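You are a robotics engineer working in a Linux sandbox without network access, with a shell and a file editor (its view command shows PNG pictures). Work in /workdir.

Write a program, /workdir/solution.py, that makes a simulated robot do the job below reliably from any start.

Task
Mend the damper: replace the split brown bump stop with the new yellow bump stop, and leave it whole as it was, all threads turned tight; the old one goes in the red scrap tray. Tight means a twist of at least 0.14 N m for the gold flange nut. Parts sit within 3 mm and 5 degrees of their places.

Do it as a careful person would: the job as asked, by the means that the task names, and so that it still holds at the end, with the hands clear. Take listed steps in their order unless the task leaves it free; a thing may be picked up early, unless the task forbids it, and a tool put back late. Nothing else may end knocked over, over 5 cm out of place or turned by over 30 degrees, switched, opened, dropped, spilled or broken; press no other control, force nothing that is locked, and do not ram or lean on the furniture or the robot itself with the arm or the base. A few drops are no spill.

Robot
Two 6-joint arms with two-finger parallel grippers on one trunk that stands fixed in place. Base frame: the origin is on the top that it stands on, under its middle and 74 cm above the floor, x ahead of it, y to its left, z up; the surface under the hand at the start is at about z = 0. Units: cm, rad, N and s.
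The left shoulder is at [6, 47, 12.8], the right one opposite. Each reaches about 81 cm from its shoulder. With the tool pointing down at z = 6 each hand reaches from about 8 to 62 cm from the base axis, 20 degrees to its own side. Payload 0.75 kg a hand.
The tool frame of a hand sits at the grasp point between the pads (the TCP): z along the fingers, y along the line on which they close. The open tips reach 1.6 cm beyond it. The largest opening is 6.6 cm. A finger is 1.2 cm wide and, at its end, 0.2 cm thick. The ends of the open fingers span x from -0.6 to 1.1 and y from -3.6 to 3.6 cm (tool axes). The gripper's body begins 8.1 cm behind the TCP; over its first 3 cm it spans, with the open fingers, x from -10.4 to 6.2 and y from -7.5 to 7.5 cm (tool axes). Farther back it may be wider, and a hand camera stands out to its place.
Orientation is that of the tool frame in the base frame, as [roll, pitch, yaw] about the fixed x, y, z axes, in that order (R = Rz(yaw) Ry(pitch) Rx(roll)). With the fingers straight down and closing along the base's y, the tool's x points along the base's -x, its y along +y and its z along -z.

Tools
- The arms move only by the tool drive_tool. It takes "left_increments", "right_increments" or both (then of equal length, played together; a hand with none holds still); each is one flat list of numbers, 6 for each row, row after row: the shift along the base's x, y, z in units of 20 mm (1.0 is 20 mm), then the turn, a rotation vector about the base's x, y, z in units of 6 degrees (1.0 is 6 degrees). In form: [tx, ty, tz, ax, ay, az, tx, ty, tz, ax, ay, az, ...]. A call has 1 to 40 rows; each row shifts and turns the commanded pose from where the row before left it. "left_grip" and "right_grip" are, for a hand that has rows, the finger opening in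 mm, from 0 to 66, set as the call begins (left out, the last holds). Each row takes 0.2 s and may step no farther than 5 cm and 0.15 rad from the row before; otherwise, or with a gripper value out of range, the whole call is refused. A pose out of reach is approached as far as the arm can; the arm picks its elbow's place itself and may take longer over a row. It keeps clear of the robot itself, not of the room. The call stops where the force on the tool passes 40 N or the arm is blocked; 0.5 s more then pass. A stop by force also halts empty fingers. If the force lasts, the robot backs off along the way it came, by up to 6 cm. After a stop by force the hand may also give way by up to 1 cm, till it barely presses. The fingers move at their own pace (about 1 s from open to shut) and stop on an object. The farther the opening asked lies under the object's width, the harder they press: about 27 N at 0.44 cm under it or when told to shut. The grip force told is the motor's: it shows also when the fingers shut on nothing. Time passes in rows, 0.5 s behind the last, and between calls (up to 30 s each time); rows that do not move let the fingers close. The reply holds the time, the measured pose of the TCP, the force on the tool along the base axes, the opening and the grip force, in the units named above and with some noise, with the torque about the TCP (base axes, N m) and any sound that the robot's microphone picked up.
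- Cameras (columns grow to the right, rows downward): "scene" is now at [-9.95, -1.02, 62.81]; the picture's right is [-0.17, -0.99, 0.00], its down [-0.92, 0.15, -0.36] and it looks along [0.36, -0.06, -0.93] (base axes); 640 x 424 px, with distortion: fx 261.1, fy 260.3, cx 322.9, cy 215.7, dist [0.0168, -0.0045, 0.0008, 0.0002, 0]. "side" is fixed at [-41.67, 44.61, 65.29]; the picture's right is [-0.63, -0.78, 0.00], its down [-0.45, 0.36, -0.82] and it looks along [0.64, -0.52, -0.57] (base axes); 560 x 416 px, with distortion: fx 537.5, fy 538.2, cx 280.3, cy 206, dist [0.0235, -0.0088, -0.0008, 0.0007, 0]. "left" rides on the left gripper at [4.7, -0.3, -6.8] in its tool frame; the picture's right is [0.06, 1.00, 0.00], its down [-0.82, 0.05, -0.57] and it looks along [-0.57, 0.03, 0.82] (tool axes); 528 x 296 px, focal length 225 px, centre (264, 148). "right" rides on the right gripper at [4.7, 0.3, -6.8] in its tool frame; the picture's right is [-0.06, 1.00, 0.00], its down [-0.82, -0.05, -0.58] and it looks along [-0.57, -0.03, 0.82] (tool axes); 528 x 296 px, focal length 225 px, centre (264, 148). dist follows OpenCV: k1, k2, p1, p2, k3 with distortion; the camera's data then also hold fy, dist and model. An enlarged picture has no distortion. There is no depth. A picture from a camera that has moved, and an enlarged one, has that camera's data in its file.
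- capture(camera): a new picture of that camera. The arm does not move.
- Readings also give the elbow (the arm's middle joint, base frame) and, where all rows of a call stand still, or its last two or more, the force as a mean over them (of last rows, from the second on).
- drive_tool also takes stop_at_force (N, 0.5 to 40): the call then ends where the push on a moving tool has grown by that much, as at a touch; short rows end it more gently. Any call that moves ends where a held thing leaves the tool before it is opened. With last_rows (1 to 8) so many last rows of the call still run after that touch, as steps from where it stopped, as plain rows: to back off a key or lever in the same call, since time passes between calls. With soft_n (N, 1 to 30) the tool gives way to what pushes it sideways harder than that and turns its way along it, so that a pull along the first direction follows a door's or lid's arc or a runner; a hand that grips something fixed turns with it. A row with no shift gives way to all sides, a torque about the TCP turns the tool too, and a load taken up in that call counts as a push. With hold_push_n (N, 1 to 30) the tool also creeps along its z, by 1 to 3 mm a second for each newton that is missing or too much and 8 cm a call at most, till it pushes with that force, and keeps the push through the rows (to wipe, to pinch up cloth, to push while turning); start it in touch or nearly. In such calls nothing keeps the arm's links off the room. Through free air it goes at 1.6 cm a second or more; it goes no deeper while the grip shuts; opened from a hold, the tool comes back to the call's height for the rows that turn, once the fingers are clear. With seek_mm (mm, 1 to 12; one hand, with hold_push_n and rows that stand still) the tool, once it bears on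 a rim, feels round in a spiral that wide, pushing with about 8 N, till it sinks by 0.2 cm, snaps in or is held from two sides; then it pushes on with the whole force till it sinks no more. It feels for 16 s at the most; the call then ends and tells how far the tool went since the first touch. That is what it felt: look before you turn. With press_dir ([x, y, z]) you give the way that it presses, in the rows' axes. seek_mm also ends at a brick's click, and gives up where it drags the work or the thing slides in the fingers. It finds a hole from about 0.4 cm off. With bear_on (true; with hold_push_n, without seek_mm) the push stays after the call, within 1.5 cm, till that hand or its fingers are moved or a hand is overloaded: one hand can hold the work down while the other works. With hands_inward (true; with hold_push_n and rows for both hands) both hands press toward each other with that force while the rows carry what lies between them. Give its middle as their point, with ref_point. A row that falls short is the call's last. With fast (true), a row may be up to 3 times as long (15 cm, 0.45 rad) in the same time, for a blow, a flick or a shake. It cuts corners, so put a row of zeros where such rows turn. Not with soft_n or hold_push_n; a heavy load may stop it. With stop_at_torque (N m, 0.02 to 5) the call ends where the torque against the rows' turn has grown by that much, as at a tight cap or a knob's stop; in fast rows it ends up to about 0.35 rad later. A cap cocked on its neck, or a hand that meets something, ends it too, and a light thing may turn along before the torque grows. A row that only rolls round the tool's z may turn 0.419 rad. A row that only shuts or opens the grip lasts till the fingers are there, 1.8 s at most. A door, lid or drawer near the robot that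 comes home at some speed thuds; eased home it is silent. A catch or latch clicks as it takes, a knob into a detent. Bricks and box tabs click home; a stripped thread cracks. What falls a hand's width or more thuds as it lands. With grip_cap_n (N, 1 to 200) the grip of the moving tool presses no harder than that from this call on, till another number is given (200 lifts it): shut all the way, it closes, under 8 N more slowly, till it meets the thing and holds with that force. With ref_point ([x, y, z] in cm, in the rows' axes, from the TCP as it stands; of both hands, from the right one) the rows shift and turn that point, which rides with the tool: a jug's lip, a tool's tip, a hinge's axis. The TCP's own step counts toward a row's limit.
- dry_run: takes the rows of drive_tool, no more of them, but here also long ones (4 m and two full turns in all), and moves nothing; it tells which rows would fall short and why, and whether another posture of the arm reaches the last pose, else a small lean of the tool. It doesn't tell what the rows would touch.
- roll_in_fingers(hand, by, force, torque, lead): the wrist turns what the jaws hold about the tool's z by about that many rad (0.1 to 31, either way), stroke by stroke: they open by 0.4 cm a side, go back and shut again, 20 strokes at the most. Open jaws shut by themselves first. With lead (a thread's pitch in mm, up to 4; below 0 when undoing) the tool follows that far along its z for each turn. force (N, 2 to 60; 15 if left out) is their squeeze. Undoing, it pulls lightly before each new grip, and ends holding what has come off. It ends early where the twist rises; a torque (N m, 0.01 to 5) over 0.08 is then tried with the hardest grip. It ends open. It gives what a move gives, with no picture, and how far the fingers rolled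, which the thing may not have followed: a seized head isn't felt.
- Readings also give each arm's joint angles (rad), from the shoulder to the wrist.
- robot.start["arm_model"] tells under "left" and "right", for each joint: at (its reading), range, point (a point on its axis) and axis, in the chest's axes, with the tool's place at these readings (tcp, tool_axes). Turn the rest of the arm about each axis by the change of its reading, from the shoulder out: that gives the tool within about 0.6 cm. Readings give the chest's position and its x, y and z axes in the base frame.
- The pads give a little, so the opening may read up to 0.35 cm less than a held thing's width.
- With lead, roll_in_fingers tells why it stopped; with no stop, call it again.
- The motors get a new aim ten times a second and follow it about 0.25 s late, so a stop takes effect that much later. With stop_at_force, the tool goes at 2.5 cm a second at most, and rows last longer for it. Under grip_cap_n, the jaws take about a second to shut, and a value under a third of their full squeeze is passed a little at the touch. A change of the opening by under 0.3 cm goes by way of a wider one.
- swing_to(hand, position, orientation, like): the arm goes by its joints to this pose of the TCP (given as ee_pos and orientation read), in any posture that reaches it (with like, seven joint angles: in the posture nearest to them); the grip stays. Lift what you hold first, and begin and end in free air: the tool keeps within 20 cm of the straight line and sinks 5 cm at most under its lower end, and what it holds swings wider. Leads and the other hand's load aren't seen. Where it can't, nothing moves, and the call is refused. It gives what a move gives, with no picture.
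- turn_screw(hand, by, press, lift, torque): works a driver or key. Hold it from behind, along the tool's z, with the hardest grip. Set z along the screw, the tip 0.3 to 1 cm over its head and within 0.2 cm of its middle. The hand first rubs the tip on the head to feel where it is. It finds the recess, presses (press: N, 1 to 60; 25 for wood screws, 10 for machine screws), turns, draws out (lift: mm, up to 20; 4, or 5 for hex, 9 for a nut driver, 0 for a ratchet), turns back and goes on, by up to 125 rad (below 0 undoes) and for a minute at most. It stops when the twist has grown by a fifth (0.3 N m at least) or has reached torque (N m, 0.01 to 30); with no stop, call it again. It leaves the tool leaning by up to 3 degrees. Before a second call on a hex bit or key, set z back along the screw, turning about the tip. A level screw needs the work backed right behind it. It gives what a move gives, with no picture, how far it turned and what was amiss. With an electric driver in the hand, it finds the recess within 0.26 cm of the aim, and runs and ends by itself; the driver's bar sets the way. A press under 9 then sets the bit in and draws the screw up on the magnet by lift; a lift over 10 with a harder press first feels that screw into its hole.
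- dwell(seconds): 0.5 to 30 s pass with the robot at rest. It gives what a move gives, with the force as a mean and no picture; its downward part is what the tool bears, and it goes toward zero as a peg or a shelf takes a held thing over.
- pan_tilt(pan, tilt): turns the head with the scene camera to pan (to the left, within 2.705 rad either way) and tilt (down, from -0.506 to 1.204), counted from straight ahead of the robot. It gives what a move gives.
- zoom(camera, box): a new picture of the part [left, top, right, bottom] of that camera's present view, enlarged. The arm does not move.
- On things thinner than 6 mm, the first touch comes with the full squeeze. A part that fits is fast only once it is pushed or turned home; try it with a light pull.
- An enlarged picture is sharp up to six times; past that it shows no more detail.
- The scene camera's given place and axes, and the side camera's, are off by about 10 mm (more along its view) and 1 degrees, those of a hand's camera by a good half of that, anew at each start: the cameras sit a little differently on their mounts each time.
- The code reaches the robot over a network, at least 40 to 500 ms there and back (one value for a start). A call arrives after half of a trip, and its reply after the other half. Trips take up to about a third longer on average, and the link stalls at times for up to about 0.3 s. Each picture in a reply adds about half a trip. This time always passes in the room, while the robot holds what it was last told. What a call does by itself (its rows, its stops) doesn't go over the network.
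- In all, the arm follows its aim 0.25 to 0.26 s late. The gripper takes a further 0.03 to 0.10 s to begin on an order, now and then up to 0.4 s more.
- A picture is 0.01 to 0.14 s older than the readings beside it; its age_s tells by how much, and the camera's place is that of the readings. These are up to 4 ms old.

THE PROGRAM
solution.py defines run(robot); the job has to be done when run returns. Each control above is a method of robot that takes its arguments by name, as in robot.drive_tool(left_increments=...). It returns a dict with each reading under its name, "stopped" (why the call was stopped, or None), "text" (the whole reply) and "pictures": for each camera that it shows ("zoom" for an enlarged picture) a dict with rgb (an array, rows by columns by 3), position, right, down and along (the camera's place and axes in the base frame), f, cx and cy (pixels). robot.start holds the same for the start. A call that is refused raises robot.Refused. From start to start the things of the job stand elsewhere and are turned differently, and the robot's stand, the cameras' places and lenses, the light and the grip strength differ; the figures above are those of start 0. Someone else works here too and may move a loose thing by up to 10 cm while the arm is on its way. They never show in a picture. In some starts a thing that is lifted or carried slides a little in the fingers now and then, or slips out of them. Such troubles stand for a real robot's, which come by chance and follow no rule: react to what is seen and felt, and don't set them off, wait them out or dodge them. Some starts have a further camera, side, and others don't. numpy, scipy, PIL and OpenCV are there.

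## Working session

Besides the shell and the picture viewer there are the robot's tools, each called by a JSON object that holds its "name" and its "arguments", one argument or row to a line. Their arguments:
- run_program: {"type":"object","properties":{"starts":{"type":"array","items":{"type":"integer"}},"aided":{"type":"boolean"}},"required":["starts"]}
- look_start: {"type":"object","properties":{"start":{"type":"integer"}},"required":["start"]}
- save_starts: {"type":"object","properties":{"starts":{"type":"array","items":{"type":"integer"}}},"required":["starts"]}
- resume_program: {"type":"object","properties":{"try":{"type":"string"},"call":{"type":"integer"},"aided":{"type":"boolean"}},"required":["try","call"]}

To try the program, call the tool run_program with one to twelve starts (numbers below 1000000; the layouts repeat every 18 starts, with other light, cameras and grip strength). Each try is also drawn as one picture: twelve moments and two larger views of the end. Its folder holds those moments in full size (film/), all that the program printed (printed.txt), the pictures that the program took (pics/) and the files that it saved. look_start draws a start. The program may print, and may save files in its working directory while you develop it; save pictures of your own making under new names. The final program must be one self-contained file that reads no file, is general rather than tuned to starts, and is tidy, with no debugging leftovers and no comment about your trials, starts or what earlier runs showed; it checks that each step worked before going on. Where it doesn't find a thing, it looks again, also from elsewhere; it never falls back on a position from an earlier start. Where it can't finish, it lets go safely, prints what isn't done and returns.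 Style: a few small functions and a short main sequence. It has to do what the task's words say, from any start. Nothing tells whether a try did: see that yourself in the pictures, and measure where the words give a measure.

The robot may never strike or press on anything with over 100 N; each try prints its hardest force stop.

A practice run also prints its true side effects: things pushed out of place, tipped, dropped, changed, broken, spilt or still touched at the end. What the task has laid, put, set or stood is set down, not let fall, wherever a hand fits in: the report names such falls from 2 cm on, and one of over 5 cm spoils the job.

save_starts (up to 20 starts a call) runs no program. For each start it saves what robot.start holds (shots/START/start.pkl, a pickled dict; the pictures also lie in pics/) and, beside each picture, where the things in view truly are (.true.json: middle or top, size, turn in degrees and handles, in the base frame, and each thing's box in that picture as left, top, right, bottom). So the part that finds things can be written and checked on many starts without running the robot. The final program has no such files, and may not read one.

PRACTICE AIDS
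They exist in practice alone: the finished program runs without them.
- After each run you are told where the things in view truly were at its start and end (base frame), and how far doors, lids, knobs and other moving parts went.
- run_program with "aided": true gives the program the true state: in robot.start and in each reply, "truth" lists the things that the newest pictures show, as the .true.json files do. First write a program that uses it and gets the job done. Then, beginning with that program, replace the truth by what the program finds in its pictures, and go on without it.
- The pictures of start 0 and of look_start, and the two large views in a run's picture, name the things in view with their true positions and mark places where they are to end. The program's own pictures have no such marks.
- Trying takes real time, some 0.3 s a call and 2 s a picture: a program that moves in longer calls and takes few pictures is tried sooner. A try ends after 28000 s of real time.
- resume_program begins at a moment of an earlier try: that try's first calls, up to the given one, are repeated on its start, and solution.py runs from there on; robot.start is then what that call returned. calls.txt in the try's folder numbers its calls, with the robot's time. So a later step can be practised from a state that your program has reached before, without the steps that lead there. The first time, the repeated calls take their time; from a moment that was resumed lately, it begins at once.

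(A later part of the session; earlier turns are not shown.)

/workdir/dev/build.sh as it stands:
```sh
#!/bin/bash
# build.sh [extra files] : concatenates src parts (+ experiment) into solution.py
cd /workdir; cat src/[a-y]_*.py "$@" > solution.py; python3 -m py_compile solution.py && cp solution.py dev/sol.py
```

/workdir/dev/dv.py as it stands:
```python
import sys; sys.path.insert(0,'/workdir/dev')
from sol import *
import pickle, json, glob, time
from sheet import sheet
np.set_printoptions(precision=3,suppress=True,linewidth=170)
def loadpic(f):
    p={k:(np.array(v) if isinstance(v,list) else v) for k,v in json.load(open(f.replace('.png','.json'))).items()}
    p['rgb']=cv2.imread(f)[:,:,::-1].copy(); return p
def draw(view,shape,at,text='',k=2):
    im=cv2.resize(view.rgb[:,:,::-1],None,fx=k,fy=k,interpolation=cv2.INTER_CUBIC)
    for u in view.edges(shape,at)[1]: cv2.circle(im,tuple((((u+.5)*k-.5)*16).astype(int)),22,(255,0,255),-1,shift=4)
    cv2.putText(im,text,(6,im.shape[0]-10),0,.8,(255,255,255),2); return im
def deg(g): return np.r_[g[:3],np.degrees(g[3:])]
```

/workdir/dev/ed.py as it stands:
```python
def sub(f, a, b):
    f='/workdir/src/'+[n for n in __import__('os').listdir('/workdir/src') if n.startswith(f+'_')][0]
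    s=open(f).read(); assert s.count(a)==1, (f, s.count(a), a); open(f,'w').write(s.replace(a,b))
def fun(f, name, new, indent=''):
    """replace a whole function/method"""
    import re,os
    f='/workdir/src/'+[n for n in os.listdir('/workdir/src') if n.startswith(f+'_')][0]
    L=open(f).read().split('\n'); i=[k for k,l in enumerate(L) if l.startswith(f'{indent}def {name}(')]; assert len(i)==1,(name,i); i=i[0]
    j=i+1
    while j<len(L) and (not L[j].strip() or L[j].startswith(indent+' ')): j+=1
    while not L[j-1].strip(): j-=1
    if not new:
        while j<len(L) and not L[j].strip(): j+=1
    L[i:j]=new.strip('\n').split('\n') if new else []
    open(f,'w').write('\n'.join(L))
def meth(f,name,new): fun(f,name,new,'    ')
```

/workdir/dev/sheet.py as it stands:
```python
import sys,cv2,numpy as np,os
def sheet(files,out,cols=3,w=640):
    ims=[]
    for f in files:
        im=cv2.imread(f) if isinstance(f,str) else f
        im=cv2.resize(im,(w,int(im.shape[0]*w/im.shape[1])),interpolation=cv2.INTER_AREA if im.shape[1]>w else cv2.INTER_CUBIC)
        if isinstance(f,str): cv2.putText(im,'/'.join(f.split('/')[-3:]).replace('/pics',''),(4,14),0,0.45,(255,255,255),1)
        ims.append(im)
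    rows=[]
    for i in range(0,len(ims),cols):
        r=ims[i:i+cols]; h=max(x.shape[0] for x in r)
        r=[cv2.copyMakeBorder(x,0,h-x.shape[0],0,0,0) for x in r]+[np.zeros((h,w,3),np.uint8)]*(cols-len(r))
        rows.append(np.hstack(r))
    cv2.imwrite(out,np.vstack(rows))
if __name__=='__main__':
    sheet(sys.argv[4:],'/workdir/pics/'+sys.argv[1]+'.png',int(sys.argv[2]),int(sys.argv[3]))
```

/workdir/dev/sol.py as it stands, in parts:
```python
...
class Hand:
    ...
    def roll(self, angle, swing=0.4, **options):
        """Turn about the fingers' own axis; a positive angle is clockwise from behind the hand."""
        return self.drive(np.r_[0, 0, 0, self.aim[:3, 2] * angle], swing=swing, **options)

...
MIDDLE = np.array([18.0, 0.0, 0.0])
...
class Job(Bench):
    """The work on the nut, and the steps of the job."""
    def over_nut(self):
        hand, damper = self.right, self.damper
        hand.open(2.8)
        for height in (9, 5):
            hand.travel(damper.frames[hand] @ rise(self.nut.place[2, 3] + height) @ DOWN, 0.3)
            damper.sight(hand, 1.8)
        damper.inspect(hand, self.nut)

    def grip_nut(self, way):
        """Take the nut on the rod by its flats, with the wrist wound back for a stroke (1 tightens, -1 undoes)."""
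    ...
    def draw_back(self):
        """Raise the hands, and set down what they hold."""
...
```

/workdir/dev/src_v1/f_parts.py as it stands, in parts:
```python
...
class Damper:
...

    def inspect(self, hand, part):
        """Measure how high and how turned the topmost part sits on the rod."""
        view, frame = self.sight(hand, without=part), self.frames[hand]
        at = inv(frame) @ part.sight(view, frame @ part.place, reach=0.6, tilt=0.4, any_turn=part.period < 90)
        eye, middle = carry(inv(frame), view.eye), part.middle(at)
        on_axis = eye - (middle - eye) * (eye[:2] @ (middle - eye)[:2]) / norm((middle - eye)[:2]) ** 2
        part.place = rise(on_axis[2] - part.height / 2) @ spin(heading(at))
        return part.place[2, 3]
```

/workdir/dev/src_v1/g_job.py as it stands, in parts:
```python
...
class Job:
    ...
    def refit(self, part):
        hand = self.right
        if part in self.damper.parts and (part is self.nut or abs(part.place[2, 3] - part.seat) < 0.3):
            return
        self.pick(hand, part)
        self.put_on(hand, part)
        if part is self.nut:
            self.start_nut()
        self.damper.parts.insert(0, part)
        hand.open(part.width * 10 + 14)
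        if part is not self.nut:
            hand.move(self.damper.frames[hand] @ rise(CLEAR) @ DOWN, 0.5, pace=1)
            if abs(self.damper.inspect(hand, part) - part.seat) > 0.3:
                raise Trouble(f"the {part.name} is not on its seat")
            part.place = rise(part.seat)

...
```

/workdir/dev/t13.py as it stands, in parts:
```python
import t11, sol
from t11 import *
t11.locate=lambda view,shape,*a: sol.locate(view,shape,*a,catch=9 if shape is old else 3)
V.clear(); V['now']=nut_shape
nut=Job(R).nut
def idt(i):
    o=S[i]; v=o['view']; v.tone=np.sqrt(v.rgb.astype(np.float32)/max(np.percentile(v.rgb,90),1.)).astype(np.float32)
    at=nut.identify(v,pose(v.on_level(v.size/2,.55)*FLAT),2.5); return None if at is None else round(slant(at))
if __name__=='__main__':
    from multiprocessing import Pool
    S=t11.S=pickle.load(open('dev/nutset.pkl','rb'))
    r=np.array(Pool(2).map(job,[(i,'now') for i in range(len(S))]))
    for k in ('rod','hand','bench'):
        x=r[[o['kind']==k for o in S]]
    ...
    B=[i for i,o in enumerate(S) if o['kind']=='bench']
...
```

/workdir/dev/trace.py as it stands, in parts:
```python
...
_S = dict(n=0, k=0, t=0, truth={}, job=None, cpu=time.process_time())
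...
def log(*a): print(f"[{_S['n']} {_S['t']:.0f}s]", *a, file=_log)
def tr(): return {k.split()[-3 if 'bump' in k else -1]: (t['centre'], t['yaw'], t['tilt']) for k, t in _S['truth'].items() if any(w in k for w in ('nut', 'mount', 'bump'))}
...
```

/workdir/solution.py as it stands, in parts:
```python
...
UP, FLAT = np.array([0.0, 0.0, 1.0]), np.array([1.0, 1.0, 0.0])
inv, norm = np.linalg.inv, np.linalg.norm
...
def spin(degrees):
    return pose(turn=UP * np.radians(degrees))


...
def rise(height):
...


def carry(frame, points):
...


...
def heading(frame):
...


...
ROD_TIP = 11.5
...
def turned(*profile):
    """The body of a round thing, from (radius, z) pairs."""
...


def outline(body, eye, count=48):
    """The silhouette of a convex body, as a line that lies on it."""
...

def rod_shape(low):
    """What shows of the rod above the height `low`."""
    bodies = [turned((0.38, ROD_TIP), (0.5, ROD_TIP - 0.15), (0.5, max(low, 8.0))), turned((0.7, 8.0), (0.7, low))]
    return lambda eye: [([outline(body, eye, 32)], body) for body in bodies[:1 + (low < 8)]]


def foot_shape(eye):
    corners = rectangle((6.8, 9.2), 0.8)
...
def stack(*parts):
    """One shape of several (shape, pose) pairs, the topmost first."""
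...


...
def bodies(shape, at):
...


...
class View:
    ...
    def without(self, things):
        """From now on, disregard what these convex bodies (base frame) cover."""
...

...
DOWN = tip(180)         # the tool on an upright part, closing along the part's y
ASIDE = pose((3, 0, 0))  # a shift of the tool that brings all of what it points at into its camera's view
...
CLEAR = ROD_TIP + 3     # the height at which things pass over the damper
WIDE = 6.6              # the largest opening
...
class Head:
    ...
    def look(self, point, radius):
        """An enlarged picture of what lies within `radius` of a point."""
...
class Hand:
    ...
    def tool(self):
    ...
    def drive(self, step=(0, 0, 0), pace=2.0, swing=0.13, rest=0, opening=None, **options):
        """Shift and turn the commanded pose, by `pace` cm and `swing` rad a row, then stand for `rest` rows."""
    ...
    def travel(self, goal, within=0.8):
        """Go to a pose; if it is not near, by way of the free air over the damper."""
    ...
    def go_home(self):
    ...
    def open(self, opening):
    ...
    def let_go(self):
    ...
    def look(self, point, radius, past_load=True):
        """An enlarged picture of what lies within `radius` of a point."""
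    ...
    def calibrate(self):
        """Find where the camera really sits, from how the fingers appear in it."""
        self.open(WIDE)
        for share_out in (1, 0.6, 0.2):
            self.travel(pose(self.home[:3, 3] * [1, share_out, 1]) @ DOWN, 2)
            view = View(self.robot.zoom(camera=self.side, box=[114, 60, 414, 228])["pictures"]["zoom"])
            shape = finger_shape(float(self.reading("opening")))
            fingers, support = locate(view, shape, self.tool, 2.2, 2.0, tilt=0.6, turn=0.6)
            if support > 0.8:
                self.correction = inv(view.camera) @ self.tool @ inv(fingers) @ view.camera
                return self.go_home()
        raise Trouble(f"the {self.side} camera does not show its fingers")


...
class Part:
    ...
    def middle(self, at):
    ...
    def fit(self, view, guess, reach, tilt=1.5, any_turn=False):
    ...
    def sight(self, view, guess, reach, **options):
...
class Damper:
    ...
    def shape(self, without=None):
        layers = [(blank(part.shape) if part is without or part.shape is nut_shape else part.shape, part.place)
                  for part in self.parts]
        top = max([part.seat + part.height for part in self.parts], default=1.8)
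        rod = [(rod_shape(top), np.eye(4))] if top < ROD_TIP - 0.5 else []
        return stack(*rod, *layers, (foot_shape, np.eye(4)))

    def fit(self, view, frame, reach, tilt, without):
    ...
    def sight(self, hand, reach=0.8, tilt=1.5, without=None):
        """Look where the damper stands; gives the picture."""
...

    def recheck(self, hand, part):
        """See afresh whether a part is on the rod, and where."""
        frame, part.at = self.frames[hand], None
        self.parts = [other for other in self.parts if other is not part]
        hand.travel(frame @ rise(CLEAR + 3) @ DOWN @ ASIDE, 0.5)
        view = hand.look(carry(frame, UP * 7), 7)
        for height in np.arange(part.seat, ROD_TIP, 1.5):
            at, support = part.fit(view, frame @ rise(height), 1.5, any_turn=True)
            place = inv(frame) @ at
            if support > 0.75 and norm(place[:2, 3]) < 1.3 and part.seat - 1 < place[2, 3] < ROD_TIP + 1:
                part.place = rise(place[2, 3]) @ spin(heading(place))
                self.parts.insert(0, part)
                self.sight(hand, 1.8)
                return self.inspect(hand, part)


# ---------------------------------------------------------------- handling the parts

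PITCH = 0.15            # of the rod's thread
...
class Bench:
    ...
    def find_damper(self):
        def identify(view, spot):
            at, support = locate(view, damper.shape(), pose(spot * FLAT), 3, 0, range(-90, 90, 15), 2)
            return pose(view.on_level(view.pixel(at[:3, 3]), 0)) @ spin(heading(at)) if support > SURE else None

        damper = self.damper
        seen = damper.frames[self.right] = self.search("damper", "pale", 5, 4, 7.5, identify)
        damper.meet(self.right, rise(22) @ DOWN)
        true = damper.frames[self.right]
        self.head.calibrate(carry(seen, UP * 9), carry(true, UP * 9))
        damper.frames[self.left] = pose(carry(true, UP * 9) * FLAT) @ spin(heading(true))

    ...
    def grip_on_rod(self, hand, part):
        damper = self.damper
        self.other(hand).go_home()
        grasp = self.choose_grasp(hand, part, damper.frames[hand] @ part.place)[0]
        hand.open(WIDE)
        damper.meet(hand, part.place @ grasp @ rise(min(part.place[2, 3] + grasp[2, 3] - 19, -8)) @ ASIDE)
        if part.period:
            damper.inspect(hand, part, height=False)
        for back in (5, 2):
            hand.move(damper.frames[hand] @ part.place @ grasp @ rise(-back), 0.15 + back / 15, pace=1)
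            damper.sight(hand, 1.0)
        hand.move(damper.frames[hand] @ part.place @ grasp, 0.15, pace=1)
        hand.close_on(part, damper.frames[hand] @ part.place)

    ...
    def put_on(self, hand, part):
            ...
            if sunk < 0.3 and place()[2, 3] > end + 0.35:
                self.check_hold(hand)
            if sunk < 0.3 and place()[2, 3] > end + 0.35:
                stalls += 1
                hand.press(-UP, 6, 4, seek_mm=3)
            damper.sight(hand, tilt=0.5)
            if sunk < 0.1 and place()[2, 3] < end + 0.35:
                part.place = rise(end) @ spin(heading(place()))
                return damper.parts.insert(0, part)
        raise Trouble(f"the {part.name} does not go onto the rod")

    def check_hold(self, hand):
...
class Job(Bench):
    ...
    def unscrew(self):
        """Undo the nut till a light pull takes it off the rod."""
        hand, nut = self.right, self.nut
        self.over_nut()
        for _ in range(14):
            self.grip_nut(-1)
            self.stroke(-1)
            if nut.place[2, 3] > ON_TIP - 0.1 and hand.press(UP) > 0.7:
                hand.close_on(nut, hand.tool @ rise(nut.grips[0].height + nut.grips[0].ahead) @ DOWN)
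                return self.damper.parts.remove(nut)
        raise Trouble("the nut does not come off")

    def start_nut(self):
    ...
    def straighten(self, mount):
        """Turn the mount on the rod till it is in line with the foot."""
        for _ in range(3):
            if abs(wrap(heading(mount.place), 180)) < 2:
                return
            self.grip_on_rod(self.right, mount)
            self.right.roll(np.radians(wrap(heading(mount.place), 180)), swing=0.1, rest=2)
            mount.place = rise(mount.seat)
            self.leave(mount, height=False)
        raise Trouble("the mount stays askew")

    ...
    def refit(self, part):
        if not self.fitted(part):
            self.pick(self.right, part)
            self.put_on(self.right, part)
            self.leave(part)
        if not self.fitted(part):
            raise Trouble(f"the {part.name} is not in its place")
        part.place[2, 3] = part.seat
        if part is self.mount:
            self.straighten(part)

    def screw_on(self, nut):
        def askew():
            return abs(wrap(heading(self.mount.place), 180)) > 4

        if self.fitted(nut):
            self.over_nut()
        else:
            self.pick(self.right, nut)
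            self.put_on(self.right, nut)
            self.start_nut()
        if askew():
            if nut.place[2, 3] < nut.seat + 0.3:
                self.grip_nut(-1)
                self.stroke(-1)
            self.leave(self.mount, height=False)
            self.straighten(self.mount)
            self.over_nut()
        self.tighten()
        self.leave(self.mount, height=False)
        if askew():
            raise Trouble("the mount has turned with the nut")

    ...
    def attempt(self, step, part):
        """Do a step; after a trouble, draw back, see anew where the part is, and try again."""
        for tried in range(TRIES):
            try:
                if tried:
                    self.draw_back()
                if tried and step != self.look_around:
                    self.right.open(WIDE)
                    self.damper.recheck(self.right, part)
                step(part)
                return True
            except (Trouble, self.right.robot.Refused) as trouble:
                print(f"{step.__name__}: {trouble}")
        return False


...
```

```bash
cd /workdir && cat > /tmp/p.py <<'EOF'
import sys; sys.path.insert(0,'dev')
from ed import *
fun('b','rod_shape','''
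def rod_shape(low):
    """What shows of the rod above the height `low`."""
    thread, shaft = turned((0.38, ROD_TIP), (0.5, ROD_TIP - 0.15), (0.5, max(low, 8))), turned((0.7, 8), (0.7, low))
    solids = [solid for solid, top in ((thread, ROD_TIP), (shaft, 8)) if low < top - 0.5]
    return lambda eye: [([outline(solid, eye, 32)], solid) for solid in solids]
''')
sub('f','''        top = max([part.seat + part.height for part in self.parts], default=1.8)
        rod = [(rod_shape(top), np.eye(4))] if top < ROD_TIP - 0.5 else []
        return stack(*rod, *layers, (foot_shape, np.eye(4)))
''','''        top = max([part.seat + part.height for part in self.parts], default=1.8)
        return stack((rod_shape(top), np.eye(4)), *layers, (foot_shape, np.eye(4)))
''')
meth('f','inspect','''
    def inspect(self, hand, part):
        """Measure how a part is turned on the rod, and how high it sits."""
        view, frame = self.sight(hand, without=part), self.frames[hand]
        view.without(bodies(rod_shape(part.seat + part.height), frame))
        at = inv(frame) @ part.sight(view, frame @ part.place, reach=0.6, tilt=0.4, any_turn=True)
        height = part.seat if at[2, 3] < part.seat + 0.7 else at[2, 3]
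        if part.shape is nut_shape:     # too small for its size to tell its distance: go by the rod's axis
            eye = carry(inv(frame), view.eye)
            ray = part.middle(at) - eye
            height = eye[2] - ray[2] * (eye[:2] @ ray[:2]) / norm(ray[:2]) ** 2 - part.height / 2
        part.place = rise(height) @ spin(heading(at))

    def overlook(self, hand, part):
        """See from above how a part sits."""
        hand.travel(self.frames[hand] @ rise(CLEAR + 1) @ DOWN @ ASIDE, 0.5)
        hand.open(WIDE)
        self.sight(hand, 1.8)
        self.inspect(hand, part)
''')
meth('f','recheck','''
    def recheck(self, hand, part):
        """See afresh, from two sides, whether a part is on the rod, and where."""
        frame, part.at = self.frames[hand], None
        self.parts = [other for other in self.parts if other is not part]
        hand.open(WIDE)
        for lookout in (DOWN @ ASIDE, spin(60) @ DOWN):
            hand.travel(frame @ rise(CLEAR + 3) @ lookout, 0.5)
            view = hand.look(carry(frame, UP * 7), 7).without(bodies(rod_shape(part.seat + part.height), frame))
            for height in np.arange(part.seat, ROD_TIP, 1.5):
                at, support = part.fit(view, frame @ rise(height), 1.5, any_turn=True)
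                place = inv(frame) @ at
                if support > 0.75 and norm(place[:2, 3]) < 1.3 and part.seat - 1 < place[2, 3] < ROD_TIP + 1:
                    part.place = rise(place[2, 3]) @ spin(heading(place))
                    self.parts.insert(0, part)
                    self.overlook(hand, part)
                    return
''')
meth('h','leave','''
    def leave(self, part):
        """Let go on the rod, draw back along it, and see how a part sits."""
        hand, above = self.right, self.damper.frames[self.right] @ rise(CLEAR + 1)
        hand.let_go()
        hand.drive(above[:3, 2] * (above[2, 3] - hand.tool[2, 3]), pace=1)
        self.damper.overlook(hand, part)
''')
sub('h','''            self.leave(mount, height=False)''','''            self.leave(mount)''')
sub('h','''            self.leave(self.mount, height=False)
            self.straighten''','''            self.leave(self.mount)
            self.straighten''')
sub('h','''        self.leave(self.mount, height=False)''','''        self.leave(self.mount)''')
sub('h','''        part.place[2, 3] = part.seat
''','')
sub('h','''                    self.right.open(WIDE)
''','')
sub('g','damper.inspect(hand, part, height=False)','damper.inspect(hand, part)')
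sub('g','rise(22) @ DOWN)','rise(22) @ DOWN @ ASIDE)')
sub('h','''                return self.damper.parts.remove(nut)
''','''                self.damper.parts.remove(nut)
                return
''')
sub('g','''                return damper.parts.insert(0, part)
''','''                damper.parts.insert(0, part)
                return
''')
sub('d','''                return self.go_home()
''','''                self.go_home()
                return
''')
EOF
python3 /tmp/p.py; dev/build.sh; grep -n "height=False" solution.py; OMP_NUM_THREADS=1 python3 dev/t13.py | head -4; sed -n 1,30p dev/t7.py | cut -c1-160
```

```text
rod    sup min 0.74 p10 0.84 med 0.90 |  0.04 sd 0.05 max 0.12 |  0.04 sd 0.10 max 0.56 |  0.06 sd 1.74 max 9.60
hand   sup min 0.84 p10 0.88 med 0.93 | -0.00 sd 0.11 max 0.33 |  0.00 sd 0.12 max 0.29 | -0.08 sd 0.52 max 1.22
bench  sup min 0.45 p10 0.85 med 0.91 |  0.05 sd 0.05 max 0.36 | -0.02 sd 0.12 max 0.76 | -0.10 sd 0.64 max 2.12
start0 109 13 0; start0 257 18 0; start0 260 13 0; start0 262 11 0; start1 122 14 0; start1 324 20 0; start1 326 14 1; start1 328 11 0; start2 89 13 1; start2 234 18 1; start2 236 13 1; start2 238 10 1; start3 94 14 1; start3 237 19 0; start3 239 15 1; start3 241 11 1; start4 106 13 1; start5 106 13 1; start5 245 18 0; start5 247 13 1; start5 249 10 0; start6 111 14 0; start6 252 19 0; start6 254 14 1; start6 256 11 1; start7 100 13 1; start8 101 13 1; start8 235 19 0; start8 237 14 1; start8 239 11 1; start9 101 12 1; start9 284 18 1; start9 286 13 2; start9 288 10 2; start10 117 13 1; start10 331 18 0; start10 333 13 1; start10 335 10 1; start11 118 13 1; start11 256 18 0; start4 97 14 1; start4 257 18 0; start4 262 17 1; start4 264 13 1; start4 266 10 1; start4 287 14 1; start4 299 18 0; start4 301 17 1; start4 303 13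 1; start4 305 10 1; start4 341 24 104; start7 316 18 1; start7 318 16 1; start7 334 18 0; start7 336 16 1; start7 338 13 1; start7 340 10 1; start7 379 18 0; start7 381 16 1; start7 383 12 1; start7 385 10 1; start7 400 13 1; start7 403 18 1; start7 406 17 1; start7 408 13 1; start7 410 10 1; from dv import *
import glob, re
def pics(run):
    """zoom pictures of a run in order, with their call numbers"""
    calls=[l.split() for l in open(f'runs/{run}/calls.txt')]
    z=[int(c[0]) for c in calls if c[-1]=='zoom']
    fs=sorted(glob.glob(f'runs/{run}/pics/*_zoom.png'),key=lambda f:int(f.split('/')[-1].split('_')[0]))
    return dict(zip(z,fs))
class R: start=pickle.load(open('shots/0/start.pkl','rb'))
if __name__=='__main__':
    job=Job(R); ims=[]
    cases=[('020_start4',197,job.new,(-6.7,-12.9)),('020_start7',171,job.new,(9.7,-.7)),('020_start7',187,job.new,(9.7,-.7)),('020_start7',200,job.new,(9.7,-.7)
       ('020_start4',170,job.new,(.1,-13.2)),('020_start4',165,job.new,(.1,-13.2)),('020_start4',209,job.new,(18,-10)),('020_start9',237,job.mount,(16,-27.9)),(
       ('020_start11',256,job.nut,(13,-13)),('020_start10',183,job.old,(22,12)),('020_start10',187,job.old,(23,13)),('020_start9',219,job.mount,(14,-26.5))]
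    items=[(pics(r)[n],p,xy) for r,n,p,xy in cases]+[('runs/015_start0/pics/323_zoom.png',job.mount,(25.7,0)),('runs/015_start0/pics/322_zoom.png',job.mount,(25
    import sol
    _r=sol.refine
    def rf(*a,**k):
        at,s=_r(*a,**k); print(f'   {slant(at):.0f}:{s:.2f} z{part.middle(at)[2]:.1f}',end=''); return at,s
    sol.refine=rf
    for f,part,xy in items:
        v=View(loadpic(f)); t=time.time()
        at=part.identify(v,pose((*xy,0)),4)
        print('  ->',f[5:],part.name,None if at is None else (part.middle(at).round(1),round(slant(at))),f'{time.time()-t:.1f}s')
        ims.append(draw(v,part.shape,at if at is not None else pose((0,0,-999)),'',1))
    ims=[cv2.resize(i,(400,240)) for i in ims]; ims+=[ims[0]*0]*(-len(ims)%4)
    cv2.imwrite('pics/a.png',np.vstack([np.hstack(ims[i:i+4]) for i in range(0,len(ims),4)]))
```

```bash
cd /workdir && for s in 30 31 32 33 34 42 43 44 45 46 47; do echo == $s; grep -c " step " runs/029_start$s/trace.txt; grep " step " runs/029_start$s/trace.txt | tail -7 | awk '{printf "%s/%s/%s  ", $4,$5,$6}'; echo; grep "grip_nut" runs/029_start$s/trace.txt | awk '{printf "%s(%s) ", $4,$7}'; echo; done
```

```text
== 30
7
-1.82/0.068/1.6  -1.77/0.116/1.6  -1.74/0.163/1.6  -1.7/0.152/1.6  -1.66/0.182/1.63  -1.63/0.253/1.63  -1.6/0.218/1.63  
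10.48(1.6) 10.62(1.6) 10.71(1.6) 10.83(1.6) 10.94(1.6) 11.07(1.6) 11.21(1.6) 11.34(1.6) 11.16(1.6) 11.03(1.6) 10.9(1.6) 10.78(1.6) 10.8(1.6) 10.8(1.6) 10.67(1.6) 10.54(1.6) 10.41(1.6) 
== 31
8
-1.78/0.109/1.6  -1.74/0.109/1.6  -1.7/0.118/1.6  -1.67/0.109/1.6  -1.63/0.149/1.6  -1.59/0.235/1.6  -1.55/0.253/1.6  
10.49(1.6) 10.6(1.6) 10.71(1.6) 10.82(1.6) 10.96(1.6) 11.1(1.6) 11.24(1.6) 11.37(1.6) 11.24(1.6) 11.08(1.6) 10.97(1.6) 10.82(1.6) 10.69(1.6) 10.58(1.6) 10.45(1.6) 
== 32
7
-1.79/0.12/1.61  -1.75/0.085/1.61  -1.72/0.116/1.61  -1.68/0.135/1.61  -1.64/0.158/1.61  -1.6/0.213/1.63  -1.56/0.229/1.63  
10.48(1.61) 10.63(1.61) 10.71(1.61) 10.81(1.61) 10.94(1.61) 11.09(1.61) 11.23(1.61) 11.36(1.61) 11.23(1.61) 11.11(1.61) 10.97(1.61) 10.84(1.61) 10.7(1.61) 10.58(1.61) 10.49(1.61) 
== 33
7
-1.82/0.068/1.6  -1.78/0.076/1.6  -1.74/0.115/1.6  -1.7/0.117/1.6  -1.67/0.193/1.6  -1.63/0.224/1.6  -1.59/0.217/1.61  
10.51(1.6) 10.61(1.6) 10.68(1.6) 10.81(1.6) 10.95(1.6) 11.08(1.6) 11.22(1.6) 11.34(1.6) 11.16(1.6) 11.03(1.6) 10.89(1.6) 10.75(1.6) 10.62(1.6) 10.53(1.6) 10.41(1.6) 
== 34
7
-1.78/0.093/1.59  -1.74/0.08/1.59  -1.7/0.12/1.59  -1.66/0.201/1.59  -1.62/0.21/1.59  -1.58/0.22/1.62  -1.55/0.232/1.62  
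10.46(1.59) 10.57(1.59) 10.69(1.59) 10.79(1.59) 10.93(1.59) 11.05(1.59) 11.2(1.59) 11.3(1.59) 11.29(1.59) 11.07(1.59) 10.94(1.59) 10.81(1.59) 10.76(1.59) 10.58(1.62) 10.46(1.59) 
== 42
6
-1.74/0.089/1.6  -1.7/0.11/1.62  -1.67/0.14/1.62  -1.63/0.17/1.62  -1.59/0.219/1.62  -1.55/0.227/1.64  
10.5(1.6) 10.63(1.6) 10.7(1.6) 10.83(1.6) 10.96(1.6) 11.08(1.6) 11.21(1.6) 11.34(1.6) 11.24(1.6) 11.11(1.6) 10.96(1.6) 10.84(1.62) 10.69(1.6) 10.58(1.6) 10.46(1.6) 
== 43
7
-1.78/0.081/1.61  -1.75/0.089/1.61  -1.71/0.08/1.61  -1.67/0.157/1.61  -1.63/0.207/1.61  -1.6/0.202/1.61  -1.56/0.227/1.61  
10.47(1.61) 10.6(1.61) 10.73(1.61) 10.84(1.61) 10.94(1.61) 11.07(1.61) 11.21(1.61) 11.33(1.61) 11.24(1.61) 11.12(1.61) 10.97(1.61) 10.84(1.61) 10.7(1.61) 10.61(1.61) 10.47(1.61) 
== 44
7
-1.78/0.104/1.62  -1.75/0.081/1.62  -1.71/0.108/1.62  -1.68/0.175/1.62  -1.64/0.171/1.62  -1.6/0.215/1.62  -1.56/0.251/1.62  
10.54(1.62) 10.6(1.62) 10.72(1.62) 10.81(1.62) 10.94(1.62) 11.06(1.62) 11.16(1.62) 11.31(1.62) 11.25(1.62) 11.12(1.62) 10.97(1.62) 10.85(1.62) 10.72(1.62) 10.63(1.62) 10.5(1.62) 
== 45
7
-1.84/0.078/1.62  -1.8/0.073/1.62  -1.76/0.145/1.62  -1.71/0.14/1.62  -1.68/0.182/1.62  -1.64/0.226/1.62  -1.6/0.244/1.62  
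10.46(1.61) 10.57(1.61) 10.68(1.62) 10.8(1.59) 10.92(1.61) 11.07(1.61) 11.21(1.61) 11.35(1.61) 11.15(1.62) 11.02(1.62) 10.89(1.61) 10.76(1.62) 10.66(1.62) 10.54(1.62) 10.41(1.62) 
== 46
8
-1.8/0.095/1.58  -1.76/0.131/1.58  -1.72/0.137/1.58  -1.68/0.157/1.58  -1.64/0.177/1.58  -1.6/0.215/1.62  -1.56/0.207/1.62  
10.47(1.58) 10.63(1.58) 10.73(1.58) 10.84(1.58) 10.96(1.58) 11.11(1.58) 11.24(1.58) 11.38(1.58) 11.18(1.58) 11.04(1.58) 10.89(1.58) 10.8(1.58) 10.66(1.58) 10.54(1.58) 10.4(1.58) 
== 47
6
-1.76/0.089/1.62  -1.72/0.118/1.62  -1.68/0.16/1.62  -1.64/0.198/1.62  -1.61/0.219/1.62  -1.57/0.215/1.62  
10.48(1.6) 10.58(1.6) 10.7(1.62) 10.82(1.6) 10.95(1.6) 11.1(1.6) 11.21(1.6) 11.35(1.6) 11.18(1.62) 11.02(1.62) 10.97(1.62) 10.77(1.62) 10.65(1.62) 10.54(1.62) 10.41(1.62) 
```

```bash
cd /workdir && cat > dev/e22.py <<'EOF'

# experiment: does the nut stay tight?
_tighten = Job.tighten
def _t(self):
    _tighten(self); self.head.look(MIDDLE, 32); log('TIGHT', tr())
Job.tighten = _t
_run2 = run
def run(robot):
    _run2(robot)
    job = _S['job']; job.right.robot.dwell(seconds=30); job.head.look(MIDDLE, 32); log('AFTER', tr())
    job.over_nut(); job.grip_nut(1)
    for k in range(9):
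        job.right.roll(0.04, rest=4); job.head.look(MIDDLE, 32); log('AGAIN', round(job.right.twist, 3), tr().get('nut'))
        if job.right.twist > 0.25: break
    job.leave(job.mount); job.draw_back()
EOF
dev/build.sh dev/trace.py dev/e22.py
```

```text
(no output)
```

{"name": "run_program", "arguments": {
  "starts": [35],
  "aided": true
}}

```text
start 35: the program ran to its end; ended at 1024 s after 620 calls; force stops 0; side effects: none; picture: runs/030_start35/film.png
truly, at the start (base frame, cm): yellow bump stop middle [21.6, -18.7, 2.8], turned 91.0 degrees; top mount middle [18.0, -10.0, 9.2], turned -90.0 degrees; gold flange nut middle [18.0, -10.0, 10.9], turned -90.0 degrees; split brown bump stop middle [18.0, -10.0, 4.6], turned -90.0 degrees; scrap top [19.5, 14.0, 0.4], turned -90.0 degrees; leaflet middle [45.5, -19.3, 13.3], turned -105.0 degrees; carton of spacers middle [50.5, 42.0, 2.1], turned -83.0 degrees; carton of gaiters middle [59.0, 44.0, 1.5], turned -87.0 degrees; carton of bushes middle [59.5, 33.0, 1.8], turned -92.0 degrees
truly, at the end (base frame, cm): yellow bump stop middle [18.0, -10.0, 4.6], turned 45.0 degrees; top mount middle [18.0, -10.0, 9.2], turned -91.0 degrees; gold flange nut middle [18.0, -10.0, 10.9], turned -110.0 degrees; split brown bump stop middle [20.6, 13.5, 3.2], turned -19.0 degrees; scrap top [19.6, 13.9, 0.4], turned -90.0 degrees; leaflet middle [45.5, -19.3, 13.3], turned -105.0 degrees; red scrap tray middle [19.6, 13.9, 1.8], turned -90.0 degrees; carton of spacers middle [50.5, 42.0, 2.1], turned -83.0 degrees; carton of bushes middle [59.5, 33.0, 1.8], turned -92.0 degrees
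refit: the yellow stop does not go onto the rod
refit: the yellow stop does not go onto the rod
```

```bash
cd /workdir && R=runs/030_start35; grep "TIGHT\|AFTER\|AGAIN\| step " $R/trace.txt | cut -c1-200; grep -n "" $R/trace.txt | sed -n '/> refit yellow/,/does not go onto/p' | cut -c1-170 | head -130
```

```text
[557 908s]    step -1.79 0.111 1.63
[558 910s]    step -1.75 0.14 1.63
[559 911s]    step -1.72 0.13 1.63
[560 913s]    step -1.68 0.204 1.63
[561 915s]    step -1.64 0.199 1.63
[562 916s]    step -1.61 0.228 1.63
[563 918s]    step -1.56 0.281 1.63
[564 918s] TIGHT {'yellow': ([18.0, -10.0, 4.6], 45.0, 0), 'mount': ([18.0, -10.0, 9.2], -91.0, 0), 'nut': ([18.0, -10.0, 10.9], -108.0, 0), 'brown': ([20.6, 13.5, 3.2], -19.0, 0)}
[579 969s] AFTER {'yellow': ([18.0, -10.0, 4.6], 45.0, 0), 'mount': ([18.0, -10.0, 9.2], -91.0, 0), 'nut': ([18.0, -10.0, 10.9], -108.0, 0), 'brown': ([20.6, 13.5, 3.2], -19.0, 0)}
[603 1000s]    step -2.64 0.094 1.63
[604 1000s] AGAIN 0.094 ([18.0, -10.0, 10.9], -108.0, 0)
[605 1002s]    step -2.61 0.236 1.63
[606 1002s] AGAIN 0.236 ([18.0, -10.0, 10.9], -108.0, 0)
[607 1004s]    step -2.57 0.297 1.63
[608 1004s] AGAIN 0.297 ([18.0, -10.0, 10.9], -110.0, 0)
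176:[202 312s] > refit yellow stop
177:[202 312s] > fetch right yellow stop
178:[202 312s]    choose_grasp right yellow stop  [ 22.96 -18.23   4.74   3.82   1.79 -59.88] 11
179:[202 312s]    choose_grasp left yellow stop  [ 22.99 -18.09   4.7  -28.08  31.83  70.81] 1726
180:[202 312s] > lift right yellow stop
181:[203 315s]    choose_grasp right yellow stop  [ 22.96 -18.23   4.74   3.82   1.79 -59.88] 11
182:[206 319s]    fit97 stop_ 0.99 [ 22.53 -19.18  -0.13] h-0 s3
183:[206 319s]    survey right yellow stop   [ 22.53 -19.18  -0.13] h-0 s3 {'yellow': ([21.6, -18.7, 2.8], 91.0, 0), 'mount': ([23.5, -32.3, 1.2], -94.0, 0), 'nut': ([4.6
184:[206 319s]    choose_grasp right yellow stop  [ 22.29 -19.1    4.56   0.58  -3.27 -60.01] 5
185:[208 320s]    fit98 stop_ 1.00 [-0.05  0.18  0.08  0.07  0.51 -0.01]
186:[208 320s]    fit99 stop_ 0.97 [ 22.49 -19.    -0.06] h-0 s3
187:[210 322s]    fit100 stop_ 0.96 [-0.24  0.12  0.    0.1   0.35 -0.  ]
188:[210 322s]    fit101 stop_ 0.96 [ 22.25 -18.88  -0.05] h-0 s2
189:[212 324s]    fit102 stop_ 1.00 [-0.17  0.07 -0.08  0.32 -0.04  0.01]
190:[212 324s]    fit103 stop_ 1.00 [ 22.07 -18.82  -0.13] h-0 s2
191:[219 332s]    close_on yellow stop  4.48 24.2 [-0.05 -0.11 -4.73  0.01  0.01 60.37]
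192:[219 332s] > put_on right yellow stop
193:[222 337s]    fit104 stop_ 0.92 [-0.17  0.11  0.12 -0.08 -0.4  -0.03]
194:[222 337s]    fit105 stop_ 0.91 [17.79 -9.96 15.01] h63 s2
195:[222 337s]    check_load  True [-0.21  0.01 -4.61 -0.29 -0.29 60.34]
196:[223 337s]    fit106 <lamb 1.00 [ 0.69 -0.14 -0.02  0.02 -0.03 -0.59]
197:[223 337s]    fit107 <lamb 1.00 [ 19.4  -10.18  -0.16] h3 s3
198:[231 346s]    fit108 stop_ 0.92 [-0.02 -0.03 -0.02  0.13  0.04  0.01]
199:[231 346s]    fit109 stop_ 0.92 [ 18.8  -10.11  11.87] h63 s3
200:[231 346s]    check_load  True [-0.22 -0.01 -4.62 -0.15 -0.34 60.34]
201:[232 346s]    fit110 <lamb 0.95 [-0.08 -0.03 -0.03  0.04 -0.01  0.18]
202:[232 346s]    fit111 <lamb 0.95 [ 19.35 -10.21  -0.19] h3 s3
203:[233 350s]    press     0.81 z 15.69 [-1.3 -1.2  4.8] [ 0.03  0.35 11.27  1.24 -1.03 60.35]
204:[234 350s]    fit112 <lamb 0.93 [-0.03  0.02 -0.    0.01  0.    0.03]
205:[234 350s]    fit113 <lamb 1.00 [ 19.33 -10.18  -0.19] h3 s3
206:[235 352s]    press     2.32 z 13.37 [-0.3  1.2  1.9] [-0.07  0.09  8.95  0.26 -0.39 60.49]
207:[236 352s]    fit114 <lamb 0.75 [ 0.64  0.11  0.04 -0.01 -0.    0.18]
208:[236 352s]    fit115 <lamb 0.70 [ 19.77 -10.08  -0.19] h3 s3
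209:[237 355s]    press     0.87 z 12.5 [-4.8 -1.7  4.1] [-0.74  0.11  8.08  0.12  0.37 61.13]
210:[238 355s]    fit116 <lamb 0.78 [ 0.49  0.04  0.03 -0.   -0.    0.09]
211:[238 355s]    fit117 <lamb 0.78 [ 20.46 -10.03  -0.11] h3 s3
212:[239 358s]    press     0.02 z 12.48 [-8.9 -7.5  8.2] [-1.27  0.11  8.05  0.35  0.86 61.45]
213:[240 358s]    fit118 stop_ 0.96 [-0.05  0.   -0.01 -0.4   0.77 -0.03]
214:[240 358s]    fit119 stop_ 0.96 [18.78 -9.88  7.85] h65 s2
215:[240 358s]    check_load  True [-0.28 -0.01 -4.63 -0.03  0.56 60.34]
216:[241 370s] STOP stopped in row 20 (right hand): it sank and bears again, or is held from two sides; the commanded pose is now  [27.04, 23.19, 26.79] [18.79, -9.88, 10
217:[241 370s]    press    1.71 z 10.77 [ 0.  -0.8 -0.4] [-1.44  0.14  6.33  0.77  0.03 58.22]
218:[242 370s]    fit120 <lamb 0.76 [-0.11  0.03 -0.05 -0.01  0.    0.13]
219:[242 370s]    fit121 <lamb 0.76 [ 20.36 -10.    -0.18] h4 s3
220:[243 373s]    press     0.04 z 10.73 [-7.1 -8.2  5.8] [-1.33  0.12  6.34  0.49  0.35 61.46]
221:[244 373s]    fit122 stop_ 0.87 [-0.14 -0.03  0.02 -0.62  2.5  -0.05]
222:[244 373s]    fit123 stop_ 0.87 [18.59 -9.9   6.11] h65 s1
223:[244 373s]    check_load  True [-0.42 -0.02 -4.61  0.93  3.08 60.32]
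224:[245 388s] STOP stopped in row 20 (right hand): it sank and bears again, or is held from two sides; the commanded pose is now  [27.03, 23.19, 26.8] [18.64, -9.96, 10.
225:[245 388s]    press    0.65 z 10.08 [ 0.1 -0.5 -1.4] [-1.58  0.18  5.72  2.87  0.74 58.25]
226:[246 388s]    fit124 <lamb 0.75 [-0.04  0.05  0.03 -0.01  0.    0.18]
227:[246 388s]    fit125 <lamb 0.75 [20.32 -9.95 -0.15] h4 s3
228:[247 391s]    press     0.38 z 9.7 [-8.1 -6.3  8.5] [-1.44  0.15  5.3   0.74  0.79 61.27]
229:[248 391s]    fit126 <lamb 0.64 [ 0.02  0.05  0.05 -0.    0.01  0.04]
230:[248 391s]    fit127 <lamb 0.66 [20.33 -9.9  -0.1 ] h4 s3
231:[249 394s]    press     0.15 z 9.55 [-14.5 -12.7   7.8] [-1.48  0.09  5.1   0.19  1.22 61.91]
232:[250 394s]    fit128 stop_ 0.79 [-0.02 -0.07  0.02 -0.28  0.39 -0.02]
233:[250 394s]    fit129 stop_ 0.79 [18.6  -9.9   4.95] h66 s2
234:[250 394s]    check_load  True [-0.44 -0.09 -4.58  0.93  3.58 60.32]
235:[251 400s] STOP stopped in row 20 (right hand): it sank and bears again, or is held from two sides; the commanded pose is now  [27.03, 23.19, 26.8] [18.54, -9.83, 8.5
236:[251 400s]    press    1.04 z 8.51 [-1.1 -0.8 -0.4] [-1.52  0.1   4.08  0.63 -0.86 60.08]
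237:[252 400s]    fit130 <lamb 0.69 [-0.06  0.05 -0.01 -0.08 -0.02  0.08]
238:[252 400s]    fit131 <lamb 0.65 [20.24 -9.85 -0.11] h4 s3
239:[252 400s] TROUBLE in put_on right yellow stop the yellow stop does not go onto the rod
297:[274 439s] > refit yellow stop
298:[274 439s] > fetch right yellow stop
299:[276 439s]    fit165 stop_ 0.96 [ 16.95 -25.26  -1.91] h-0 s3
300:[276 439s]    find yellow stop [ 16.24 -24.61  -0.26] h-0 s3 {'yellow': ([14.3, -25.1, 2.8], 151.0, 0), 'mount': ([23.5, -32.3, 1.2], -94.0, 0), 'nut': ([4.6, -17.6, 
301:[276 439s]    choose_grasp right yellow stop  [ 16.02 -24.56   4.44  -1.96  -2.16  59.97] 7
302:[276 439s]    choose_grasp left yellow stop  [  16.05  -24.44    4.39  -34.56  -30.39 -101.16] 2505
303:[276 439s] > lift right yellow stop
304:[277 444s]    choose_grasp right yellow stop  [ 16.02 -24.56   4.44  -1.96  -2.16  59.97] 7
305:[280 448s]    fit166 stop_ 0.99 [ 15.55 -25.23   0.02] h-0 s3
306:[280 448s]    survey right yellow stop   [ 15.55 -25.23   0.02] h-0 s3 {'yellow': ([14.3, -25.1, 2.8], 151.0, 0), 'mount': ([23.5, -32.3, 1.2], -94.0, 0), 'nut': ([4.
307:[280 448s]    choose_grasp right yellow stop  [ 15.32 -25.14   4.71  -2.53  -1.89  59.95] 7
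308:[282 449s]    fit167 stop_ 1.00 [-0.11  0.06 -0.01 -0.22  0.36 -0.02]
309:[282 449s]    fit168 stop_ 1.00 [ 15.44 -25.18   0.01] h-0 s3
310:[284 451s]    fit169 stop_ 1.00 [-0.23  0.08 -0.01 -0.19  0.2  -0.01]
311:[284 451s]    fit170 stop_ 1.00 [ 15.2 -25.1  -0. ] h-0 s3
312:[286 452s]    fit171 stop_ 0.96 [-0.2   0.08 -0.06  0.1   0.02  0.  ]
313:[286 452s]    fit172 stop_ 0.96 [ 15.   -25.01  -0.06] h-0 s3
314:[288 456s]    close_on yellow stop  4.48 23.9 [ -0.01   0.01  -4.6   -0.04  -0.25 -60.14]
315:[288 456s] > put_on right yellow stop
316:[291 461s]    fit173 stop_ 0.86 [ 0.01  0.06  0.03  0.51 -0.29  0.05]
317:[291 461s]    fit174 stop_ 0.89 [19.69 -9.6  14.54] h-56 s5
318:[291 461s]    check_load  True [  0.02   0.06  -4.56   0.53  -0.5  -60.14]
319:[292 461s]    fit175 <lamb 0.92 [-0.9  -0.42 -0.06 -0.31  0.04 -0.92]
320:[292 461s]    fit176 <lamb 0.91 [ 19.37 -10.27  -0.18] h3 s3
321:[299 469s]    fit177 stop_ 0.89 [-0.   -0.01 -0.01  0.36 -0.08  0.02]
322:[299 469s]    fit178 stop_ 0.89 [ 18.81 -10.1   11.99] h-56 s3
323:[299 469s]    check_load  True [  0.01   0.05  -4.57   0.91  -0.41 -60.14]
324:[300 469s]    fit179 <lamb 0.96 [ 0.02  0.1   0.    0.11 -0.01  0.08]
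325:[300 469s]    fit180 <lamb 0.96 [ 19.41 -10.17  -0.16] h3 s3
326:[307 476s]    fit181 stop_ 0.89 [-0.15  0.   -0.05 -0.08  0.42 -0.01]
327:[307 476s]    fit182 stop_ 0.90 [18.76 -9.94 12.  ] h-56 s3
328:[307 476s]    check_load  True [ -0.14   0.05  -4.61   0.46  -0.12 -60.14]
329:[308 476s]    fit183 <lamb 0.92 [-0.05 -0.   -0.03  0.04 -0.01  0.12]
330:[308 476s]    fit184 <lamb 0.96 [ 19.31 -10.17  -0.21] h3 s3
331:[309 479s]    press     2.25 z 14.37 [0.4 0.7 1.6] [ -0.11   0.05   9.98   0.1    0.18 -58.91]
332:[310 479s]    fit185 <lamb 0.65 [ 1.23  0.12  0.06 -0.01  0.    0.14]
333:[310 479s]    fit186 <lamb 0.70 [ 20.01 -10.09  -0.16] h3 s3
334:[311 482s]    press     1.29 z 13.08 [-3.5 -2.3  4.7] [ -0.88   0.22   8.68  -0.19   0.61 -58.03]
335:[312 482s]    fit187 <lamb 0.75 [ 0.5   0.08  0.01 -0.01  0.    0.16]
336:[312 482s]    fit188 <lamb 0.78 [ 20.5  -10.01  -0.15] h3 s3
337:[313 485s]    press     0.54 z 12.54 [-9.5 -6.1  7.7] [ -1.4    0.15   8.15  -0.88   0.52 -57.65]
338:[314 485s]    fit189 <lamb 0.78 [ 0.   -0.   -0.01 -0.01  0.01  0.14]
339:[314 485s]    fit190 <lamb 0.78 [ 20.5  -10.01  -0.15] h3 s3
340:[315 488s]    press     0.09 z 12.45 [-15.1  -9.8   7.3] [ -1.33   0.15   8.07  -0.8    0.63 -57.61]
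341:[316 488s]    fit191 stop_ 0.86 [-0.22 -0.08 -0.01 -1.1   4.66 -0.03]
342:[316 488s]    fit192 stop_ 0.86 [18.58 -9.86  7.83] h-54 s4
343:[316 488s]    check_load  True [ -0.37  -0.01  -4.62  -2.59   3.85 -59.96]
344:[317 493s] STOP stopped in row 17 (right hand): it sank and bears again, or is held from two sides; the commanded pose is now  [27.04, 23.2, 26.84] [18.76, -9.83, 11.
345:[317 493s]    press    0.7 z 11.75 [-0.3  0.2 -0.9] [ -1.55   0.02   7.35  -2.35   3.87 -61.02]
346:[318 493s]    fit193 <lamb 0.70 [-0.05  0.01  0.02 -0.01  0.    0.12]
347:[318 493s]    fit194 <lamb 0.74 [ 20.41 -10.01  -0.15] h3 s3
348:[319 496s]    press     0.42 z 11.33 [-6.6 -2.1  4.1] [ -1.31   0.15   6.91  -0.91   0.84 -57.77]
349:[320 496s]    fit195 <lamb 0.79 [ 0.02  0.07  0.06 -0.    0.    0.05]
350:[320 496s]    fit196 <lamb 0.79 [20.43 -9.94 -0.08] h4 s3
351:[321 498s]    press     0.11 z 11.22 [-11.4  -9.6   7.1] [ -1.21   0.14   6.74  -0.43   0.64 -57.75]
352:[322 498s]    fit197 stop_ 0.89 [-0.28 -0.13  0.06 -1.28  2.6  -0.06]
353:[322 498s]    fit198 stop_ 0.90 [18.63 -9.87  6.64] h-54 s3
354:[322 498s]    check_load  True [ -0.65  -0.12  -4.54  -4.95   5.79 -59.84]
355:[323 509s] STOP stopped in row 20 (right hand): it sank and bears again, or is held from two sides; the commanded pose is now  [27.04, 23.2, 26.84] [18.5, -9.73, 7.38
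356:[323 509s]    press    3.84 z 7.38 [0.8 0.5 0.9] [ -1.5    0.3    2.97   2.76  -0.75 -59.62]
357:[324 509s]    fit199 <lamb 0.66 [-0.26  0.21  0.09 -0.33 -0.08  0.26]
358:[324 509s]    fit200 <lamb 0.80 [20.32 -9.77  0.  ] h3 s3
359:[325 512s]    press     0.46 z 6.92 [-9.  -8.9  6.5] [ -1.57   0.02   2.41  -0.9    0.47 -57.17]
360:[326 512s]    fit201 <lamb 0.72 [-0.16  0.01 -0.05 -0.24 -0.01  0.37]
361:[326 512s]    fit202 <lamb 0.70 [20.22 -9.77 -0.04] h4 s3
362:[327 515s]    press     0.15 z 6.77 [-14.7 -14.3   6.9] [ -1.34  -0.01   2.3   -0.82   0.53 -58.08]
```

```bash
cd /workdir; R=runs/030_start35; python3 dev/sheet.py a 3 528 $R/fit_113.jpg $R/fit_114.jpg $R/fit_115.jpg $R/fit_117.jpg $R/fit_184.jpg $R/fit_186.jpg runs/029_start35/fit_068.jpg runs/029_start35/fit_069.jpg runs/029_start35/fit_070.jpg
```

```text
(no output)
```

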